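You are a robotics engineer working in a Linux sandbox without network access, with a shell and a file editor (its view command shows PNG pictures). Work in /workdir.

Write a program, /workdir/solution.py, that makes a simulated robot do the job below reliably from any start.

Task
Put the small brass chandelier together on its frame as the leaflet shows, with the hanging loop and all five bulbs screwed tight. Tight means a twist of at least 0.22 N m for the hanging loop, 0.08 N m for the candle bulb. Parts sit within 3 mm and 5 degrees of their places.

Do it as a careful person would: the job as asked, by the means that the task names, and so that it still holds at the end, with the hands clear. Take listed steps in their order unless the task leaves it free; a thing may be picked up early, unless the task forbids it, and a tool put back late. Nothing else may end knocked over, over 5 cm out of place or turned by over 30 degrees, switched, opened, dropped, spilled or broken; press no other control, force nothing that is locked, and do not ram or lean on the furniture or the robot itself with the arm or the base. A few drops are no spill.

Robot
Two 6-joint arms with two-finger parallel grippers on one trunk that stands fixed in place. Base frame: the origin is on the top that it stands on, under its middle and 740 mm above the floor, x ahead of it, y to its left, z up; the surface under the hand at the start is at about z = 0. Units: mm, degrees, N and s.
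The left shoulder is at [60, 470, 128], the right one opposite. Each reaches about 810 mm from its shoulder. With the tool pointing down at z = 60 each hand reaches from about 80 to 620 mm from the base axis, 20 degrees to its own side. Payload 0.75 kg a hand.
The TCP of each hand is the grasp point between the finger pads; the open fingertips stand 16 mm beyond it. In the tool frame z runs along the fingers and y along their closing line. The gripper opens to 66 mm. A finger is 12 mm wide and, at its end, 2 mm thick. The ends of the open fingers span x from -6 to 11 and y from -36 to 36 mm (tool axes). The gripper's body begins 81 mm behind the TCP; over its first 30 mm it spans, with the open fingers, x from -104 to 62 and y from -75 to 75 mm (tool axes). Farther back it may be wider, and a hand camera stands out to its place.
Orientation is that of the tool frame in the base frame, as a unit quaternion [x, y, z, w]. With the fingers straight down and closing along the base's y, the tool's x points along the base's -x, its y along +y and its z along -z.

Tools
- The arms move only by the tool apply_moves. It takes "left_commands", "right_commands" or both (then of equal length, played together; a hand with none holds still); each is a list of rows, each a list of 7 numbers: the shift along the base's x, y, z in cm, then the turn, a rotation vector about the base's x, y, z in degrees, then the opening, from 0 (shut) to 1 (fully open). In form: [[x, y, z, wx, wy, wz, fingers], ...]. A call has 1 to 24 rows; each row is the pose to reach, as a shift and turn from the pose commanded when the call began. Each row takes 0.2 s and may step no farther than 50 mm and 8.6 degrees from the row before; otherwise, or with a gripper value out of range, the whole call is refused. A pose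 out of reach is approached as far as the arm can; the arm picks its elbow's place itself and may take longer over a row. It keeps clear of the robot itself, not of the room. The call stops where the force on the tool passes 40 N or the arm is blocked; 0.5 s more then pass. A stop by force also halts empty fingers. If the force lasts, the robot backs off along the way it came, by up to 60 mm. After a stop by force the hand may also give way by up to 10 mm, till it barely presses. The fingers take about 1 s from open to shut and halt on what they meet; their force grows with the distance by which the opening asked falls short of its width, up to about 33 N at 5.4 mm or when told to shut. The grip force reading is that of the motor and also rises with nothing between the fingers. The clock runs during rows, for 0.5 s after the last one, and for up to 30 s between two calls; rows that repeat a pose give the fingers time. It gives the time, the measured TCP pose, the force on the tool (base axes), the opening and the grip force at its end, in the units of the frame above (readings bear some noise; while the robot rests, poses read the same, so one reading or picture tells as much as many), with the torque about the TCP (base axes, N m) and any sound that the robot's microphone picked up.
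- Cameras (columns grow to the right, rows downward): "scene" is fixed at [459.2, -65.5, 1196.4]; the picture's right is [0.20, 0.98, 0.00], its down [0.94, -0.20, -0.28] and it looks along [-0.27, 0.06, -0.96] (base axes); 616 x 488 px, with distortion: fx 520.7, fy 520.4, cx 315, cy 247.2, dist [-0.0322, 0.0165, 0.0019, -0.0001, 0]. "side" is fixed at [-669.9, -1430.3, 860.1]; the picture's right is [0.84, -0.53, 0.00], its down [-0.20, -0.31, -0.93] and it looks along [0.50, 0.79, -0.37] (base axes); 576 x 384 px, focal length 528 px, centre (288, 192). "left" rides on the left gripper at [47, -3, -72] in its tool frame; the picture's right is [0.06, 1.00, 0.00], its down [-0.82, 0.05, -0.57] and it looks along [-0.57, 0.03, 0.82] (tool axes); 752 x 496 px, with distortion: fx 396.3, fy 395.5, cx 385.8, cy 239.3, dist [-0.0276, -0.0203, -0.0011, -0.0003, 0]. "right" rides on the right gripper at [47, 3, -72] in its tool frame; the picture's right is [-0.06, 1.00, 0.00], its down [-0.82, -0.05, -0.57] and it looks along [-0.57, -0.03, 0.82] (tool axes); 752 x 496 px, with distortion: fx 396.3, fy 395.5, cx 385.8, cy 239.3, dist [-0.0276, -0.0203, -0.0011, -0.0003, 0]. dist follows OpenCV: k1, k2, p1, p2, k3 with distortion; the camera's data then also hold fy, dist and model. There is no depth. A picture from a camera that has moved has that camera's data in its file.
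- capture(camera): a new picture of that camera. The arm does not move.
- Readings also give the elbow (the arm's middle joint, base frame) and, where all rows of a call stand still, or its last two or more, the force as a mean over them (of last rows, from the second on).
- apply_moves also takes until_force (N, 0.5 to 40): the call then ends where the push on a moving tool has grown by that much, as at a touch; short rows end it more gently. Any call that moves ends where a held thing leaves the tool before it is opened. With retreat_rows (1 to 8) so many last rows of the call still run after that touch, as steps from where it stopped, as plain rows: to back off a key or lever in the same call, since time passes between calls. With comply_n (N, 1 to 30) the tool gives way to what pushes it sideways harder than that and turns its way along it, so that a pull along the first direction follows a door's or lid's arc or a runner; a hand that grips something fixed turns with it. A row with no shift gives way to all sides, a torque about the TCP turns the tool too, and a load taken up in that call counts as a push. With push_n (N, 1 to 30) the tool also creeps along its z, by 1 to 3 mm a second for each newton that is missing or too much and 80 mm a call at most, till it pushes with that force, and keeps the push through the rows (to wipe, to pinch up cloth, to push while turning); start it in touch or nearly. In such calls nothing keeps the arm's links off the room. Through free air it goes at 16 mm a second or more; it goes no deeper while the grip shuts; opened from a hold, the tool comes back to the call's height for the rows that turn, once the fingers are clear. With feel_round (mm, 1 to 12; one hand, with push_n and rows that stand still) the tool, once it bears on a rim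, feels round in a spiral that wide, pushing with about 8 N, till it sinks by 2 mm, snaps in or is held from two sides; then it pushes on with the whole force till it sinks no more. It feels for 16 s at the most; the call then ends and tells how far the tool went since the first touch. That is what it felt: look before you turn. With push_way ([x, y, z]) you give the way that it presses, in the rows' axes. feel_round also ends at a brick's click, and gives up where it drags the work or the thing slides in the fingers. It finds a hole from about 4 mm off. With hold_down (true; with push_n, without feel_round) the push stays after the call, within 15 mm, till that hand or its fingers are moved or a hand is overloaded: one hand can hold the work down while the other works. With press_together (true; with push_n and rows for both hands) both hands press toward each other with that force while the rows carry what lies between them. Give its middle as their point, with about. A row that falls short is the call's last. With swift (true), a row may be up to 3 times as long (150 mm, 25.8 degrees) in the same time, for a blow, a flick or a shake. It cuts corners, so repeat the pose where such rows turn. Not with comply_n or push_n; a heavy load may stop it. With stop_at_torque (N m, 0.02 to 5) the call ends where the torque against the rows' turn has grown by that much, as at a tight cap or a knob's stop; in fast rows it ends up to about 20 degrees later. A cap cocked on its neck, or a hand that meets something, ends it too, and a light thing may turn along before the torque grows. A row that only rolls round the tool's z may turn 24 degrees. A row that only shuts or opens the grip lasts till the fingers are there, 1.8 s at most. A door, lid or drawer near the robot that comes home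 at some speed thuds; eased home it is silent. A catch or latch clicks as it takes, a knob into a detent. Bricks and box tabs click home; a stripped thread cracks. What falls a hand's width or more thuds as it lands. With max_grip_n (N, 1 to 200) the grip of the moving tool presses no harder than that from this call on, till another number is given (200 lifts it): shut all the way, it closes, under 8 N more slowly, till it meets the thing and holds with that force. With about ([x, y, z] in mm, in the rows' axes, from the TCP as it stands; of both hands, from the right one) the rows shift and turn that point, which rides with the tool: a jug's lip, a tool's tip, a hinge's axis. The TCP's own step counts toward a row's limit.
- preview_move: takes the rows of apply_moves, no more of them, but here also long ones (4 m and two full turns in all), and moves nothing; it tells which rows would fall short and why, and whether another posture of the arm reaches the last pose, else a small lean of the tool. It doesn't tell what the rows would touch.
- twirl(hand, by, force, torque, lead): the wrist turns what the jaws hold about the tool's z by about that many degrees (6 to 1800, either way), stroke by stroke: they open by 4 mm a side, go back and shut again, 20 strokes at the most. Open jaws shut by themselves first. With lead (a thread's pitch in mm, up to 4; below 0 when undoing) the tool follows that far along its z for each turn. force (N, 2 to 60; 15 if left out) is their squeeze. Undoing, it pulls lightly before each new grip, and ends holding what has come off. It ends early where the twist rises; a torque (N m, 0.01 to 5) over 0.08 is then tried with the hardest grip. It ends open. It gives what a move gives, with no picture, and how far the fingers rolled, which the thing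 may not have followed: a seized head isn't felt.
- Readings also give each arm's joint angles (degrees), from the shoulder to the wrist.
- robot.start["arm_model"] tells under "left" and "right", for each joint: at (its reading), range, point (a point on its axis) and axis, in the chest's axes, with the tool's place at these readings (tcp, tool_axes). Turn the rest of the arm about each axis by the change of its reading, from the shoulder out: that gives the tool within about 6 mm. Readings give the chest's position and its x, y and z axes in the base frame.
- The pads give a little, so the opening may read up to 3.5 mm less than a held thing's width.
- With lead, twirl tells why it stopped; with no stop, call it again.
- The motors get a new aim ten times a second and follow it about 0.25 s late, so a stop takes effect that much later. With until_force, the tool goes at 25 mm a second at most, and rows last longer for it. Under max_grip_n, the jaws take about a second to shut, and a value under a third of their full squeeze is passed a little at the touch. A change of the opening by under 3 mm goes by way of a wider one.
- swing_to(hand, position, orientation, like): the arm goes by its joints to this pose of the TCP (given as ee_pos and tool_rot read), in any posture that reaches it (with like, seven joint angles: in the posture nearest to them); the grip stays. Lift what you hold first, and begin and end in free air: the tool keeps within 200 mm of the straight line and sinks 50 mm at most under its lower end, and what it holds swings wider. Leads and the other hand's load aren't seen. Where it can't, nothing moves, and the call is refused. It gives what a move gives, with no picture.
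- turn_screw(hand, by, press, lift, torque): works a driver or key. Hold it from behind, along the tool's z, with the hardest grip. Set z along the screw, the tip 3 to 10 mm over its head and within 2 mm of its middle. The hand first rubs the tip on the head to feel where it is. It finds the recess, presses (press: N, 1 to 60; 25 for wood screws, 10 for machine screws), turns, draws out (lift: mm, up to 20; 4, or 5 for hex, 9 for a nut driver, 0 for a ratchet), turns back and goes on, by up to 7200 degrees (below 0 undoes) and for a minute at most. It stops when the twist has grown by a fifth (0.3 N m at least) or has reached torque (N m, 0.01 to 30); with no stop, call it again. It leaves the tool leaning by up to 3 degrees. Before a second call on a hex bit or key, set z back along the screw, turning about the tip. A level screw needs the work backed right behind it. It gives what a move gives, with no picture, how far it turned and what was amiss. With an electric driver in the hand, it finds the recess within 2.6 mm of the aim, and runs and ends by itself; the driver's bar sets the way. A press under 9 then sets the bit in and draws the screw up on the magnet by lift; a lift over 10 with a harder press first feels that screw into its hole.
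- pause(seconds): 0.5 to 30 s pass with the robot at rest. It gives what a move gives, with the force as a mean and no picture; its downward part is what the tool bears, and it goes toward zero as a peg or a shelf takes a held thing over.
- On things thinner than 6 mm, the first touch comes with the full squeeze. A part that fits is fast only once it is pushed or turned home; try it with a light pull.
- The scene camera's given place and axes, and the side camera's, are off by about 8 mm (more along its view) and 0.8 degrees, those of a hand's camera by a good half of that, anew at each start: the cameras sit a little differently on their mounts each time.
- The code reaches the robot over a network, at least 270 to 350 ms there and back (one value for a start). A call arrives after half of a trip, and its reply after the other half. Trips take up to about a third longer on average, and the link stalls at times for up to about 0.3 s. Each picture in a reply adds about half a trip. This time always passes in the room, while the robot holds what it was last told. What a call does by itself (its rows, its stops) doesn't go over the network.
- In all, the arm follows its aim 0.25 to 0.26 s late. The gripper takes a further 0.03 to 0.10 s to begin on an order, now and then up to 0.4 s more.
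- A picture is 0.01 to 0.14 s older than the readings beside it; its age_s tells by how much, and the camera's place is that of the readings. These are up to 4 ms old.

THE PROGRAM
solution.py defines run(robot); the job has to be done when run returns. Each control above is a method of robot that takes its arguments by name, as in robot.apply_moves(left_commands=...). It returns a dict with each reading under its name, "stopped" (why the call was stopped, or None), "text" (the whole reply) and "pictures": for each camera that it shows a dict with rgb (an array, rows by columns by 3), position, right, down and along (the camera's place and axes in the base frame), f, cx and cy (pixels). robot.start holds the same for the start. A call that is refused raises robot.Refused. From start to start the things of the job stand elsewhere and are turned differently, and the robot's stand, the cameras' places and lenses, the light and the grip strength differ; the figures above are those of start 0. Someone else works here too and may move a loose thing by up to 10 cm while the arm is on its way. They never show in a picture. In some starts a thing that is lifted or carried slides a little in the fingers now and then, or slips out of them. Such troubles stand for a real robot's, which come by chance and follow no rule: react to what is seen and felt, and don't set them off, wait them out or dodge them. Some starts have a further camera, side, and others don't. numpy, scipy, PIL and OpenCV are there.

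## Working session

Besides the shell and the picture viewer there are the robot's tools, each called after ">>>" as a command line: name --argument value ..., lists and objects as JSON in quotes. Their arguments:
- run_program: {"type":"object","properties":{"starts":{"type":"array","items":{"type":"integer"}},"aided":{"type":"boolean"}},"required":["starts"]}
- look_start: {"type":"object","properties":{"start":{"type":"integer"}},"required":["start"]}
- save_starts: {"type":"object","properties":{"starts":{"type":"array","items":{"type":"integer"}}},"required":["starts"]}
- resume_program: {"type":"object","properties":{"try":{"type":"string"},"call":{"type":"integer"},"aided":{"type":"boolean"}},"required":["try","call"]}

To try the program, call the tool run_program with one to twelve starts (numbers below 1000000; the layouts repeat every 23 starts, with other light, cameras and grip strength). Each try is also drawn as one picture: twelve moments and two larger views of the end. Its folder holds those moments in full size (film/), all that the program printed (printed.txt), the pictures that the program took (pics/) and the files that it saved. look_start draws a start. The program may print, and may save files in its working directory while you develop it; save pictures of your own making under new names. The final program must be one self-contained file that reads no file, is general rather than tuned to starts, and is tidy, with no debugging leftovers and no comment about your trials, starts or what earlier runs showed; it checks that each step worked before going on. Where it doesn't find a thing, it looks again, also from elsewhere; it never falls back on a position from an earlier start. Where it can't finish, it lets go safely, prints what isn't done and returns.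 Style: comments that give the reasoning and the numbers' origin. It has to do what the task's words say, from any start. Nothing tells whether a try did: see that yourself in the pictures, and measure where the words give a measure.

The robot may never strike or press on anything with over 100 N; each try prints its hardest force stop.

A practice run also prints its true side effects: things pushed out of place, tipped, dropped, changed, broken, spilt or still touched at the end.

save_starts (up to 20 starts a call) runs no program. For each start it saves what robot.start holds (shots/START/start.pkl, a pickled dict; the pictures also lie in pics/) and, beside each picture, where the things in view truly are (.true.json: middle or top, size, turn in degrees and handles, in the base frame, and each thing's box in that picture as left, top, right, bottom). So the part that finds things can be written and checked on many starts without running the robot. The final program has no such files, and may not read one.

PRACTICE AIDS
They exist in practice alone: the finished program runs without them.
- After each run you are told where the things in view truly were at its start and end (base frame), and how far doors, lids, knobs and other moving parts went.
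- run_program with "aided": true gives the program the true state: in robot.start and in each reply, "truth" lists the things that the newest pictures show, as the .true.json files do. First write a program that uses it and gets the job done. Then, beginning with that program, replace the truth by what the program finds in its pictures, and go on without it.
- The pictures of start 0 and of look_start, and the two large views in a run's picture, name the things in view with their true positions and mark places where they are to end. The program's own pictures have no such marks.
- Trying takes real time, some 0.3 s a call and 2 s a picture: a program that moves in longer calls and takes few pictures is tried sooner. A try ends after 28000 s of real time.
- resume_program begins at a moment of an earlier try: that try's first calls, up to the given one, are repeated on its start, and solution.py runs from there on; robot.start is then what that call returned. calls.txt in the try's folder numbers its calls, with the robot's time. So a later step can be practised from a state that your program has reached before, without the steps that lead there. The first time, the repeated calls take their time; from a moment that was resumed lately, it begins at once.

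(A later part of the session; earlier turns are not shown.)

```bash
cd /workdir; wc -l src/*.py; cat src/10_math.py src/20_kin.py src/30_shapes.py
```

```text
   82 src/10_math.py
   61 src/20_kin.py
  169 src/30_shapes.py
  188 src/40_vision.py
  159 src/50_arm.py
  129 src/60_plan.py
  194 src/70_site.py
  196 src/75_search.py
  456 src/80_hands.py
   76 src/85_leaflet.py
  133 src/90_job.py
 1843 total
import copy
from collections import namedtuple

import numpy as np
import cv2
from scipy.optimize import least_squares
from scipy.sparse.csgraph import dijkstra
from scipy.spatial import ConvexHull, cKDTree
from scipy.spatial.transform import Rotation

HANDS = ("left", "right")
UP = np.array([0.0, 0.0, 1.0])


class Trouble(Exception):
    """A step did not work out."""


class Stuck(Trouble):
    """Trying the step again would not help."""


class Lost(Trouble):
    """A part is not where it was thought to be."""

    def __init__(self, thing):
        super().__init__(f"the {thing.kind} is not where it was")
        self.thing = thing


# ---------------------------------------------------------------- geometry
# Lengths are in mm and angles in degrees. A pose is a 4 x 4 matrix.

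def unit(v):
    return v / np.maximum(np.linalg.norm(v, axis=-1, keepdims=True), 1e-9)


def pose(at=(0, 0, 0), turn=(0, 0, 0)):
    """Pose from a place and a rotation vector."""
    T = np.eye(4)
    T[:3, :3] = cv2.Rodrigues(np.radians(np.asarray(turn, float)))[0]
    T[:3, 3] = at
    return T


def spin(axis, angle):
    """Turn about x, y or z (axis 0, 1, 2); an array of angles gives an array of poses."""
    angle = np.radians(angle)
    T = np.zeros(np.shape(angle) + (4, 4))
    i, j = (axis + 1) % 3, (axis + 2) % 3
    T[..., axis, axis] = T[..., 3, 3] = 1
    T[..., i, i] = T[..., j, j] = np.cos(angle)
    T[..., j, i] = np.sin(angle)
    T[..., i, j] = -np.sin(angle)
    return T


def inv(T):
    return np.linalg.inv(T)


def put(T, points):
    """Points given in the frame(s) T, in the outer frame."""
    return points @ np.swapaxes(T[..., :3, :3], -1, -2) + T[..., None, :3, 3]


def between(A, B):
    """Shift and rotation vector, in the outer axes, that take pose A to pose B."""
    turn = Rotation.from_matrix(B[:3, :3] @ A[:3, :3].T).as_rotvec(degrees=True)
    return np.r_[B[:3, 3] - A[:3, 3], turn]


def moved(T, step):
    """The pose T after such a shift and turn."""
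    out = pose(turn=step[3:]) @ T
    out[:3, 3] = T[:3, 3] + step[:3]
    return out


def angle_between(a, b):
    return np.degrees(np.arccos(np.clip(unit(a) @ unit(b), -1, 1)))


# -------------------------------------------------------------- kinematics
# Link lengths and joint ranges as robot.start["arm_model"] gives them.

SHOULDER = {"left": np.array([60.0, 470.0, 128.0]), "right": np.array([60.0, -470.0, 128.0])}
ELBOW = np.array([59.5, 0.0, 300.0])
FOREARM, TOOL = 300.0, 199.8
JOINT_AXES = (2, 1, 1, 2, 1, 2)
JOINT_STEPS = [pose(v) for v in ([0, 0, 0], ELBOW, [0, 0, FOREARM], [0, 0, 0], [0, 0, 0], [0, 0, TOOL])]
# The ranges less a few degrees. The elbow stays 12 degrees short of straight (11) and the wrist
# bent by 15, since small errors of the tool grow into large joint moves at those two places.
JOINT_LOW = np.array([-170, -98, 23, -170, 15, -170])
JOINT_HIGH = np.array([170, 67, 172, 170, 123, 170])
NO_ERROR = np.zeros(17)


def links(hand, q, error=NO_ERROR):
    """Poses at shoulder, elbow, wrist (three) and tool for joint angles q (..., 6).

    error: shift (3) and lean (2) of the arm's foot, then the zero error of each joint (6)."""
    T = pose(SHOULDER[hand] + error[:3], [error[3], error[4], 0])
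    out = []
    for j in range(6):
        T = T @ spin(JOINT_AXES[j], q[..., j] + error[5 + j]) @ JOINT_STEPS[j]
        out.append(T)
    return out


def forward(hand, q, error=NO_ERROR):
    return links(hand, q, error)[-1]


def inverse(hand, T, error=NO_ERROR):
    """Joint angles, elbow up, for tool poses T (..., 4, 4). Out of reach, the elbow is straight."""
    T = inv(pose(SHOULDER[hand] + error[:3], [error[3], error[4], 0])) @ T
    x, y, z = np.moveaxis(T[..., :3, 3] - TOOL * T[..., :3, 2], -1, 0)
    upper, crook = np.linalg.norm(ELBOW), np.arctan2(ELBOW[0], ELBOW[2])
    bend = np.arccos(np.clip((x * x + y * y + z * z - upper ** 2 - FOREARM ** 2) / (2 * upper * FOREARM), -1, 1))
    lift = np.arctan2(np.hypot(x, y), z) - np.arctan2(FOREARM * np.sin(bend), upper + FOREARM * np.cos(bend))
    q = np.degrees([np.arctan2(y, x), lift - crook, bend + crook])
    M = np.swapaxes(spin(2, q[0]) @ spin(1, q[1] + q[2]), -1, -2) @ T
    wrist = np.degrees([np.arctan2(M[..., 1, 2], M[..., 0, 2]), np.arccos(np.clip(M[..., 2, 2], -1, 1)),
                        np.arctan2(M[..., 2, 1], -M[..., 2, 0])])
    return np.stack([*q, *wrist], -1) - error[5:11]


def jacobian(hand, q):
    """Shift (mm) and turn (degrees) of the tool for a degree of each joint."""
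    T = forward(hand, q)
    return np.array([between(T, U) * 100 for U in forward(hand, q + 0.01 * np.eye(6))]).T


def read_joints(hand, reply):
    """The readings count the left arm's three roll joints the other way round."""
    q = np.delete(np.array(reply[hand + "_joint angles"], float), 2)
    return q * ([-1, 1, 1, -1, 1, -1] if hand == "left" else 1)


def read_pose(hand, reply):
    return pose(reply[hand + "_ee_pos"], Rotation.from_quat(reply[hand + "_tool_rot"]).as_rotvec(degrees=True))


# ------------------------------------------------------------------ shapes
# A shape is a list of pieces. Each piece gives its outline as seen from an eye (points, their
# tangents and outward normals), tells which points it hides, and has a skin of points for
# keeping the arms clear of it.

def along(path, step):
    """Points about step apart on a polyline, with its direction there."""
    path = np.asarray(path, float)
    run = np.r_[0, np.cumsum(np.linalg.norm(np.diff(path, axis=0), axis=1))]
    count = max(1, round(run[-1] / step))
    s = (np.arange(count) + 0.5) * run[-1] / count
    leg = np.searchsorted(run, s) - 1
    way = unit(path[leg + 1] - path[leg])
    return path[leg] + way * (s - run[leg])[:, None], way


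def round_about(rz, phi):
    return np.c_[rz[:, 0] * np.cos(phi), rz[:, 0] * np.sin(phi), rz[:, 1]]


class Lathe:
    """A turned piece. Its profile (radius, height) runs from the bottom round the outside to the
    top; rims are the corners of the profile that show as an edge even inside the outline."""

    def __init__(self, profile, rims=(), at=(0, 0, 0)):
        self.at = np.array(at, float)
        self.profile = p = np.array(profile, float)
        self.wall, self.slope = along(p, 1.0)
        way = unit(np.diff(p, axis=0))
        self.normals = np.c_[way[:, 1], -way[:, 0]]
        bulging = [i for i in range(1, len(p) - 1) if way[i] @ self.normals[i - 1] < 0 or i in rims]
        self.corner, self.phi = np.vstack([[(i, a) for a in np.arange(0, 2 * np.pi, 1 / p[i, 0])] for i in bulging]).T
        self.corner = self.corner.astype(int)
        self.rim = np.isin(self.corner, rims)
        rings = [(r, z, a) for r, z in along(p, 3.0)[0] for a in np.arange(0, 2 * np.pi, 3 / max(r, 1))]
        self.skin = round_about(np.array(rings), np.array(rings)[:, 2]) + self.at

    def outline(self, eye):
        x, y, height = eye - self.at
        far, side = np.hypot(x, y), np.arctan2(y, x)
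        # On the wall: the two lines where the line of sight grazes it.
        normal = np.c_[self.slope[:, 1], -self.slope[:, 0]]
        cos = (normal * (self.wall - [0, height])).sum(1) / np.maximum(normal[:, 0] * far, 1e-9)
        k = np.flatnonzero(abs(cos) < 1)
        phi = side + np.r_[np.arccos(cos[k]), -np.arccos(cos[k])]
        k = np.r_[k, k]
        wall = [round_about(v[k], phi) for v in (self.wall, self.slope, normal)]
        # On a corner: where one of its two faces is turned to the eye, or on a rim both.
        at, below, above = self.profile[self.corner], self.normals[self.corner - 1], self.normals[self.corner]
        sight = np.c_[far * np.cos(self.phi), np.full(len(at), height)] - at
        faces = ((below * sight).sum(1) > 0).astype(int) + ((above * sight).sum(1) > 0)
        k = (faces == 1) | (self.rim & (faces == 2))
        phi = side + self.phi[k]
        ring = [round_about(at[k], phi), np.c_[-np.sin(phi), np.cos(phi), 0 * phi],
                round_about(unit(below + above)[k], phi)]
        out = np.concatenate([np.stack(wall, 1), np.stack(ring, 1)])
        out[:, 0] += self.at
        return out

    def hides(self, points, eye):
        r, z = self.profile[:self.profile[:, 1].argmax() + 1].T
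        z = np.maximum.accumulate(z) + 1e-6 * np.arange(len(z))
        p, way = points - self.at, unit(eye - points) + 1e-9
        # Only the stretch of each ray inside the piece's bounding cylinder is sampled.
        a, b = (way[:, :2] ** 2).sum(1), (p * way)[:, :2].sum(1)
        root = np.sqrt(np.maximum(b * b - a * ((p[:, :2] ** 2).sum(1) - r.max() ** 2), 0))
        ends = np.sort((z[[0, -1]] - p[:, 2:]) / way[:, 2:])
        first = np.max([(-b - root) / a, ends[:, 0], 0 * a + 0.5], 0)
        last = np.min([(-b + root) / a, ends[:, 1], np.linalg.norm(eye - points, axis=1)], 0)
        hidden = last > first
        t = first[hidden] + np.linspace(0.03, 0.999, 20)[:, None] * (last - first)[hidden]
        x, y, height = np.moveaxis(p[hidden] + t[..., None] * way[hidden], -1, 0)
        hidden[hidden] = (np.hypot(x, y) < np.interp(height, z, r)).any(0)
        return hidden


class Tube:
    """A bent rod."""

    def __init__(self, path, radius):
        self.radius = radius
        self.core, self.way = along(path, 1.0)
        self.beads = self.core[::max(2, int(radius))]
        self.skin = (self.beads[:, None] + radius * np.r_[np.eye(3), -np.eye(3)]).reshape(-1, 3)

    def outline(self, eye):
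        normal = unit(np.cross(self.way, self.core - eye))
        return np.concatenate([np.stack([self.core + self.radius * n, self.way, n], 1) for n in (normal, -normal)])

    def hides(self, points, eye):
        sight, beads = points - eye, self.beads - eye
        depth = unit(sight) @ beads.T
        miss = (beads ** 2).sum(1) - depth ** 2
        return ((miss < (0.9 * self.radius) ** 2) & (depth < np.linalg.norm(sight, axis=1)[:, None])).any(1)


class Block:
    """A convex solid, of which the edges along the given paths of corners show."""

    def __init__(self, corners, *paths):
        corners = np.array(corners, float)
        hull = ConvexHull(corners)
        self.planes = hull.equations
        self.core, self.way = np.concatenate([along(corners[list(path)], 1.0) for path in paths], axis=1)
        self.out = unit(self.core - corners.mean(0))
        self.skin = np.vstack([along([p, q], 5.0)[0] for a, b, c in corners[hull.simplices]
                               for p, q in np.linspace([a, a + 0.1], [b, c], int(np.linalg.norm([b - a, c - a]) / 6))])

    def outline(self, eye):
        return np.stack([self.core, self.way, self.out], 1)

    def hides(self, points, eye):
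        start, end = (v @ self.planes[:, :3].T + self.planes[:, 3] for v in (points, eye))
        cut = start / (start - end + 1e-9)
        return np.where(start > end, cut, 0).max(1).clip(0) < np.where(start < end, cut, 1).min(1).clip(None, 1)


class Shape:
    def __init__(self, *pieces):
        self.pieces = pieces
        self.skin = np.vstack([piece.skin for piece in pieces])
        self.middle = (self.skin.min(0) + self.skin.max(0)) / 2
        self.size = np.linalg.norm(self.skin - self.middle, axis=1).max()

    def hides(self, T, points, eye):
        """Which points, given in the outer frame, the shape at T hides from the eye."""
        points, eye = put(inv(T), points), put(inv(T), eye[None])[0]
        near = np.linalg.norm(np.cross(unit(points - eye), self.middle - eye), axis=1) < self.size + 2
        if near.any():
            near[near] = np.any([piece.hides(points[near], eye) for piece in self.pieces], 0)
        return near


# All sizes below were measured by fitting these outlines to pictures from many sides.
# The origin of each shape is the middle of its foot.
SOCKET_CIRCLE, SOCKET_TOP, CUP_TOP, STEM_TOP, HUB_TOP = 148.0, 151.5, 93.0, 201.9, 86.3
SOCKETS = [spin(2, 180 - 72 * k) @ pose([SOCKET_CIRCLE, 0, 0]) for k in range(5)]
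BRANCH = [(30.5, 0, 77.1), (42.5, 0, 93), (52.3, 0, 96.2), (69.1, 0, 97.1), (74, 0, 89.6), (89.2, 0, 41),
          (105.5, 0, 28.7), (120.1, 0, 27.2), (137, 0, 36.5), (145.7, 0, 52.5), (148.9, 0, 77.4)]
FRAME = Shape(
    Lathe([(0, 1.4), (44.2, 1.4), (44.2, 5.2), (0, 5.2)]),
    Lathe([(0, 16.2), (14.7, 20.3), (27.2, 30.6), (33.4, 41.8), (30.5, 53.3), (22.2, 59.4), (0, 59.4)]),
    Lathe([(0, 67.8), (30.7, 67.8), (30.7, 81.9), (21.5, HUB_TOP), (0, HUB_TOP)]),
    Lathe([(0, HUB_TOP), (4.9, HUB_TOP), (4.9, 199.3), (4.1, STEM_TOP), (0, STEM_TOP)]),
    *[piece for S in SOCKETS for piece in (
        Tube(put(S @ pose([-SOCKET_CIRCLE, 0, 0]), np.array(BRANCH)), 3.8),
        Lathe([(0, 77.1), (10.7, 77.1), (31.6, 81.5), (31.6, 82), (0, 82)], at=S[:3, 3]),
        Lathe([(0, 81.8), (6, 81.8), (10.8, 87.4), (14.1, 92), (0, 92)], rims=[3], at=S[:3, 3]),
        Lathe([(0, CUP_TOP), (9, CUP_TOP), (9, 149.5), (7.6, SOCKET_TOP), (0, SOCKET_TOP)], at=S[:3, 3]))])
RING = np.array([(15.45 * np.cos(a), 0, 33.9 + 15.45 * np.sin(a)) for a in np.linspace(0, 2 * np.pi, 41)])
SHAPES = {
    "column": Shape(Lathe([(0, 0), (19.9, 0), (19.6, 0.4), (16.6, 3.1), (14.5, 6), (13.8, 9), (14.4, 12.5),
                           (18.6, 16.5), (21.4, 21), (22.4, 25.5), (22.7, 29.5), (21.5, 34.5), (17.7, 43.5),
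                           (13.8, 53.5), (11.7, 61.5), (10.2, 67.5), (9.7, 73.5), (10.6, 78.5), (12.9, 81.7),
                           (5.4, 81.7), (5.4, 70), (0, 70)], rims=[18, 19])),
    "crown": Shape(Lathe([(0, 0), (14.3, 0), (12, 2.5), (11.1, 6), (14.7, 8.8), (19, 11), (24.9, 13.5), (25.7, 16.5),
                          (25.7, 19.1), (22, 21.3), (14, 22.9), (5.4, 23.4), (5.4, 12), (0, 12)], rims=[11])),
    "loop": Shape(Lathe([(0, 0), (12.9, 0), (11.7, 6.5), (9.9, 13.2), (4.5, 20), (0, 20)], rims=[3]), Tube(RING, 3.3)),
    "sleeve": Shape(Lathe([(0, 0), (12.05, 0), (12.05, 57.4), (10, 57.4), (10, 45), (0, 45)], rims=[2, 3])),
    "bulb": Shape(Lathe([(0, 0), (2.5, 0), (6, 3.5), (6, 14), (9.1, 14), (11.1, 21), (12.3, 25), (15.3, 32), (16.8, 39),
                         (17.1, 46), (16.7, 54), (14.3, 63), (11.5, 71), (8, 79), (3, 87.7), (0, 87.7)])),
    # An A3 sheet that leans back on a stand, and the board in which the bulbs stand.
    "leaflet": Shape(Block([(-210, -96, 2), (210, -96, 2), (210, 55, 265), (-210, 55, 265), (-210, 96, 0),
                            (210, 96, 0)], (0, 1, 2, 3, 0))),
    "holder": Shape(Block([(x, y, z) for z in (0, 22) for x, y in ((-90, -57.5), (90, -57.5), (90, 57.5), (-90, 57.5))],
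                          (0, 1, 2, 3, 0), (4, 5, 6, 7, 4))),
}
```

```bash
cd /workdir; cat src/40_vision.py src/50_arm.py
```

```text
# ------------------------------------------------------------------ vision
# Things are found and measured by laying their outlines over the edges in a picture. That needs
# no fixed colours or brightness, which differ from camera to camera.

# Corners of one finger (tool axes; y counts outward from its pad).
FINGER = np.array([(x, y, z) for z, xs, ys in ((17, (-3, 8), (0, 3)), (-30, (-23, 20), (3, 18)),
                                               (-52, (-33, 28), (4, 27)), (-66, (-26, 22), (4, 27)))
                   for x in xs for y in ys], float)


def camera_pose(shot):
    """The camera's pose as the robot gives it."""
    axes = np.array([shot["right"], shot["down"], shot["along"]], float).T
    return pose(shot["position"], Rotation.from_matrix(axes).as_rotvec(degrees=True))


def sample(image, pixels):
    at = pixels.astype(np.float32)
    return cv2.remap(image, at[..., 0], at[..., 1], cv2.INTER_LINEAR)


class Picture:
    def __init__(self, shot):
        self.given = self.T = camera_pose(shot)
        self.arm = None
        self.focal = np.array([shot["f"], shot.get("fy") or shot["f"]])
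        self.centre = np.array([shot["cx"], shot["cy"]])
        self.dist = np.zeros(5) if shot.get("dist") is None else np.array(shot["dist"], float)
        # The root evens out grain and contrast between light and shade. Colour differences are
        # weighted up, as they mark the edge of a thing better than its shading does.
        r, g, b = np.moveaxis(cv2.GaussianBlur(16 * np.sqrt(shot["rgb"] + np.float32(4)), (0, 0), 0.7), -1, 0)
        self.tones = np.dstack([(r + g + b) / 3, 2.5 * (r - g), 1.5 * (g - b)])
        self.free = np.pad(np.ones(np.array(r.shape) - 8, np.float32), 4)
        self.grains = {}

    def bare(self):
        """The same without its pixels."""
        out = copy.copy(self)
        out.tones = out.free = out.grains = None
        return out

    def twin(self):
        """The same, to blank more of it."""
        out = copy.copy(self)
        out.free, out.grains = self.free.copy(), {}
        return out

    @property
    def eye(self):
        return self.T[:3, 3]

    def project(self, points):
        T = self.T.astype(points.dtype)
        x, y, depth = (T[:3, :3].T @ (points.reshape(-1, 3) - T[:3, 3]).T).reshape(3, *points.shape[:-1])
        # The lens model folds back far outside the picture, so points out there are pinned.
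        x, y = np.clip([x, y] / np.maximum(depth, 1e-3), -1.2, 1.2)
        k1, k2, p1, p2, k3, fx, fy, cx, cy = map(float, [*self.dist, *self.focal, *self.centre])
        r2 = x * x + y * y
        scale = 1 + r2 * (k1 + r2 * (k2 + r2 * k3)) + 2 * (p1 * y + p2 * x)
        return np.stack([(x * scale + p2 * r2) * fx + cx, (y * scale + p1 * r2) * fy + cy], -1)

    def blank(self, points, margin):
        """Leaves out the part of the picture that a convex thing with these corners covers."""
        p = (points - self.eye) @ self.T[:3, :3]
        hull = cv2.convexHull((p[:, :2] / np.maximum(p[:, 2:], 2) * self.focal + self.centre).astype(np.int32))
        cv2.fillPoly(self.free, [hull], 0)
        cv2.polylines(self.free, [hull], True, 0, 2 * margin + 1)
        self.grains = {}

    def blank_balls(self, middles, radii):
        """The same for a set of balls."""
        x, y, depth = ((middles - self.eye) @ self.T[:3, :3]).T
        radii = np.broadcast_to(radii, depth.shape)
        ahead = 1.2 * depth > np.max([abs(x), abs(y), radii], 0)
        for pixel, radius in zip(self.project(middles[ahead]), (radii / depth)[ahead] * self.focal[0]):
            cv2.circle(self.free, (int(pixel[0]), int(pixel[1])), int(radius) + 2, 0, -1)

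    def shows(self, points):
        return sample(self.free, self.project(points).reshape(-1, points.shape[-2], 2)).reshape(points.shape[:-1]) > 0.9

    def grain(self, blur):
        """Edge direction at each pixel as (cos, sin) of twice its angle, near length 1 on a clear edge."""
        if blur not in self.grains:
            smooth = cv2.GaussianBlur(self.tones, (0, 0), 0.8)
            gx, gy = cv2.Sobel(smooth, -1, 1, 0) / 8, cv2.Sobel(smooth, -1, 0, 1) / 8
            field = np.dstack([(gx * gx - gy * gy).sum(2), 2 * (gx * gy).sum(2)])
            field *= (self.free / (np.linalg.norm(field, axis=2) + 16))[..., None]
            self.grains[blur] = cv2.GaussianBlur(field, (0, 0), blur)
        return self.grains[blur]

    def outline(self, shape, T, others=(), spacing=4):
        """Points of the shape's outline that nothing hides, at least spacing pixels apart, and their tangents."""
        eye = put(inv(T), self.eye[None])[0]
        lines = np.concatenate([piece.outline(eye) for piece in shape.pieces])
        sight = lines[:, 0] - eye
        run = np.cumsum(np.linalg.norm(np.cross(lines[:, 1], sight), axis=1) / (sight ** 2).sum(1)) * self.focal[0]
        lines = lines[np.diff(run // spacing, prepend=0) > 0] @ T[:3, :3].T
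        lines[:, 0] += T[:3, 3]
        for other, U in [(shape, T), *others]:
            lines = lines[~other.hides(U, lines[:, 0] + 0.4 * lines[:, 2], self.eye)]
        return lines[:, 0], lines[:, 1]

    def crossing(self, points, tangents):
        """Pixels of outline points, and the direction across the outline there."""
        pixels = self.project(points)
        way = unit(self.project(points + 0.2 * tangents) - pixels)
        return pixels, way[..., ::-1] * [1, -1]

    def edges(self, pixels, across, reach):
        """How far across from each pixel the likeliest edge lies, and how strong it is."""
        s = np.arange(-reach - 1, reach + 1.1, 0.5)
        line = pixels[:, None] + s[:, None] * across[:, None]
        tones = sum(sample(self.tones, line + side * across[:, None, ::-1] * [1, -1]) for side in (-1.2, 0, 1.2)) / 3
        change = np.linalg.norm(tones[:, 2:] - tones[:, :-2], axis=2) * (sample(self.free, line)[:, 1:-1] > 0.9)
        a, b, c, s = change[:, :-2], change[:, 1:-1], change[:, 2:], s[2:-2]
        peaks = b * ((b >= a) & (b > c))
        best = np.arange(len(b)), (peaks * np.exp(-(s / reach) ** 2)).argmax(1)
        between_samples = 0.25 * (a - c)[best] / np.minimum((a - 2 * b + c)[best], -1e-6)
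        return s[best[1]] + np.clip(between_samples, -0.5, 0.5), peaks[best]


def match(picture, shape, T, tries, blur, others=()):
    """How well the edges follow the shape at each of the poses tries (all near T), and how much
    of its outline is in view there; both are 1 at the most."""
    points, tangents = picture.outline(shape, T, others, spacing=max(3, 2 * blur))
    if len(points) < 5:
        return np.zeros((2, len(tries)))
    few = slice(0, None, len(points) // 150 + 1)
    x, y = picture.crossing(points[few], tangents[few])[1].T
    pixels = picture.project(put(tries.astype(np.float32), put(inv(T), points[few]).astype(np.float32)))
    grain = sample(picture.grain(blur), pixels).reshape(len(tries), -1)
    return grain @ np.c_[x * x - y * y, 2 * x * y].ravel() / len(x), sample(picture.free, pixels).mean(1)


class Fit:
    """Moves a shape from the pose T till its outline lies on the edges in all the pictures.

    spread: how far (3 shifts, 3 turns; in the axes of pivot and about it) it may lie from guess.
    reaches: how many pixels to either side each round looks for an edge."""

    def __init__(self, pictures, shape, T, pivot, spread, reaches, others=(), guess=None):
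        guess = T if guess is None else guess
        step = between(np.eye(4), inv(pivot) @ T @ inv(guess) @ pivot)
        for reach in reaches:
            self.T = pivot @ pose(step[:3], step[3:]) @ inv(pivot) @ guess
            self.sureness = np.diag(1 / np.square(spread, dtype=float))
            pull = -self.sureness @ step
            self.seen = self.hits = 0
            for picture in pictures:
                points, tangents = picture.outline(shape, self.T, others)
                if len(points) == 0:
                    continue
                free = picture.shows(points)
                if not free.any():
                    continue
                points = points[free]
                pixels, across = picture.crossing(points, tangents[free])
                off, strength = picture.edges(pixels, across, reach)
                shift = np.stack([((picture.project(points + 0.1 * axis) - pixels) * across).sum(1) * 10
                                  for axis in pivot[:3, :3].T], 1)
                slope = np.c_[shift, np.radians(np.cross(put(inv(pivot), points) - step[:3], shift))]
                # Faint edges count little, and so do those that disagree with the rest. Neighbouring
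                # points err together, so each is trusted to 2 pixels only.
                weight = np.clip((strength - 2) / 8, 0, 1) / (1 + (off / max(0.7, reach / 4)) ** 2) ** 2 / 4
                self.sureness += slope.T @ (slope * weight[:, None])
                pull += slope.T @ (weight * off)
                self.seen += len(points)
                self.hits += int(((abs(off) < 1.2) & (strength > 3)).sum())
            step = step + np.linalg.solve(self.sureness, pull)
        self.T = pivot @ pose(step[:3], step[3:]) @ inv(pivot) @ guess
        self.share = self.hits / max(self.seen, 1)


def grid(*axes):
    return np.stack(np.meshgrid(*axes, indexing="ij"), -1).reshape(-1, len(axes))


def span(half, step):
    return np.arange(-round(half / step), round(half / step) + 1) * step


def poses(steps):
    """Poses from rows of a shift and a rotation vector."""
    T = np.tile(np.eye(4), (len(steps), 1, 1))
    T[:, :3, :3], T[:, :3, 3] = Rotation.from_rotvec(steps[:, 3:], degrees=True).as_matrix(), steps[:, :3]
    return T


# -------------------------------------------------------------------- arms

# Friction lets each joint trail its aim by about this much (degrees). The aim is set that far ahead.
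PLAY = np.array([0.11, 0.55, 0.42, 0.11, 0.16, 0.12])
FULL_WIDTH = 66.0
# How far each error of an arm may be from zero: foot shift and lean, joint zeros, camera shift and turn.
ERROR_SPREAD = np.array([5, 5, 5, 0.4, 0.4, 0.7, 0.7, 0.7, 2, 2, 3, 4.5, 4.5, 4.5, 0.45, 0.45, 0.45])


def hold_up(q):
    """The aim at which the soft joints rest at q under the arm's weight (fitted to aims and readings)."""
    upper, fore, roll, bend = np.radians([q[..., 1] + 11, q[..., 1] + q[..., 2], q[..., 3], q[..., 4]])
    sin, cos, none = np.sin, np.cos, 0 * upper
    return q - np.stack([none, 0.75 * sin(upper) + 0.5 * sin(fore), 0.5 * sin(fore), -0.55 * sin(fore) * sin(roll) * sin(bend),
                         0.3 * (sin(fore) * cos(roll) * cos(bend) + cos(fore) * sin(bend)), none], -1)


class Arm:
    """One arm. Its readings are off by up to a centimetre and some degrees, but in a fixed way;
    error holds what is known of that, and all poses here are the true ones."""

    def __init__(self, robot, hand):
        self.robot, self.hand = robot, hand
        self.error = NO_ERROR
        self.opening = 1.0
        self.held = None
        self.wary = False  # it has met something unknown on its last way
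        self.take(robot.start)
        self.aim = hold_up(self.q)
        self.mount = inv(self.reading) @ camera_pose(robot.start["pictures"][hand])
        self.view = self.develop(robot.start["pictures"][hand])  # tells what the open fingers leave free

    def take(self, reply):
        self.reply = reply
        self.reading = read_pose(self.hand, reply)
        # The pose is read more finely than the joints, but tells them only away from a straight elbow or wrist.
        coarse, fine = read_joints(self.hand, reply), inverse(self.hand, self.reading)
        self.q = fine if abs(fine - coarse).max() < 0.5 else coarse
        self.width = reply[self.hand + "_grip_width"]
        self.force = np.array(reply.get(self.hand + "_mean force", reply[self.hand + "_wrist_force"]))
        self.moment = np.array(reply[self.hand + "_moment"])

    def true(self, q, error):
        """Turns a pose as read at the joint angles q into the true one."""
        return forward(self.hand, q, error) @ inv(forward(self.hand, q))

    @property
    def tool(self):
        return self.true(self.q, self.error) @ self.reading

    def lens(self, error):
        """The camera's true pose in the tool frame."""
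        return moved(self.mount, error[11:])

    def joints_for(self, T):
        return inverse(self.hand, T, self.error)

    def send(self, aims, **options):
        """Takes the joints' aim through these values, one a row. Returns why it stopped, or None."""
        for first in range(0, len(aims), 24):
            before, self.aim = self.aim, aims[first:first + 24][-1]
            start, *targets = forward(self.hand, np.array([before, *aims[first:first + 24]]))
            steps = [between(start, T) for T in targets]
            rows = [[*map(float, step[:3] / 10), *map(float, step[3:]), float(self.opening)] for step in steps]
            try:
                self.take(self.robot.apply_moves(**{self.hand + "_commands": rows}, **options))
            except self.robot.Refused as refusal:
                self.aim = before
                raise Trouble(f"a move of the {self.hand} arm was refused: {refusal}")
            stopped = self.reply["stopped"] or ("out of reach" if "out of reach" in self.reply["text"] else None)
            if stopped:
                self.aim = hold_up(self.q)
                self.wait(1)  # fingers that have lost their part need that long to show it
            if self.held:
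                self.held.T = self.tool @ self.held.in_hand
                if self.width < 1:
                    thing, self.held = self.held, None
                    raise Lost(thing)
            if stopped:
                return stopped

    def wait(self, seconds):
        self.take(self.robot.pause(seconds=seconds))

    def glide(self, aims, speed=40, **options):
        """Takes the aim along a chain of values, at most speed mm and 8 degrees a row."""
        chain = [self.aim]
        for aim in aims:
            chain += list(np.linspace(chain[-1], aim, int(abs(aim - chain[-1]).max() / 0.1) + 2)[1:])
        T = forward(self.hand, np.array(chain))
        cost = np.maximum(np.linalg.norm(np.diff(T[:, :3, 3], axis=0), axis=1) / speed,
                          np.linalg.norm(np.diff(T[:, :3, :3], axis=0), axis=(1, 2)) / (2 ** 0.5 * np.radians(8)))
        cost = np.r_[0, np.cumsum(cost)]
        rows = np.searchsorted(cost, np.linspace(0, cost[-1], int(cost[-1]) + 2)[1:-1])
        return self.send([chain[k] for k in rows] + [chain[-1]] * 2, **options)

    def follow(self, path, speed=40, touching=False, **options):
        """Goes along a path of joint angles, which ends in free air unless touching is set."""
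        lead, aims = np.clip(self.aim - hold_up(self.q), -PLAY, PLAY), []
        for a, b in zip([self.q, *path], path):
            lead = lead + (PLAY * np.sign(b - a) - lead) * np.clip(abs(b - a) / 0.2 - 0.3, 0, 1)
            aims.append(hold_up(b) + lead)
        stopped = self.glide(aims, speed, **options)
        if not touching:
            # A free joint rests within its play of the aim; any more is an error of the reckoned aim.
            self.aim = hold_up(self.q) + np.clip(self.aim - hold_up(self.q), -PLAY, PLAY)
        return stopped

    def straight(self, goal, start=None):
        """Joint path on which the tool goes straight to the pose goal."""
        start = self.tool if start is None else start
        step = between(start, goal)
        count = int(max(np.linalg.norm(step[:3]) / 10, np.linalg.norm(step[3:]) / 3)) + 1
        return self.joints_for(np.array([moved(start, step * k / count) for k in range(1, count + 1)]))

    def settle(self, goal, within=0.7, point=np.zeros(3), tries=5):
        """Corrects in free air till a point that rides with the tool is that near its goal."""
        for _ in range(tries):
            off = np.linalg.norm(put(goal, point[None]) - put(self.tool, point[None]))
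            near = off < within and np.linalg.norm(between(self.tool, goal)[3:]) < max(0.8, within)
            if near or self.follow([self.joints_for(goal)]):
                return

    def grip(self, width, force=200):
        """Sets the fingers to a width; 0 shuts them, with at most the given force."""
        self.opening = min(1.0, width / FULL_WIDTH)
        self.send([self.aim], max_grip_n=force)

    def shut(self, force):
        self.grip(0, force)
        self.wait(0.5)

    def relax(self):
        """Takes the aim back to where the hand is, so that it presses on nothing."""
        self.glide([hold_up(self.q)], speed=15)

    def feel_round(self):
        """Presses down, and spirals outward if the held part bears on a rim."""
        self.send([self.aim] * 2, push_n=6, feel_round=4, push_way=[0, 0, -1])
        self.aim = hold_up(self.q)

    def picture(self):
        shot = self.robot.capture(camera=self.hand)["pictures"][self.hand]
        return self.develop(shot)

    def develop(self, shot):
        """A picture of the hand's camera, with its true pose and without the fingers."""
        picture = Picture(shot)
        picture.arm, picture.q, picture.reading = self, self.q, picture.given @ inv(self.mount)
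        picture.T = self.camera(picture, self.error)
        for side in (-1, 1):
            corners = (FINGER + [0, self.width / 2, 0]) * [1, side, 1]
            picture.blank(put(picture.T @ inv(self.lens(self.error)), corners), 4)
        return picture

    def camera(self, picture, error):
        return self.true(picture.q, error) @ picture.reading @ self.lens(error)
```

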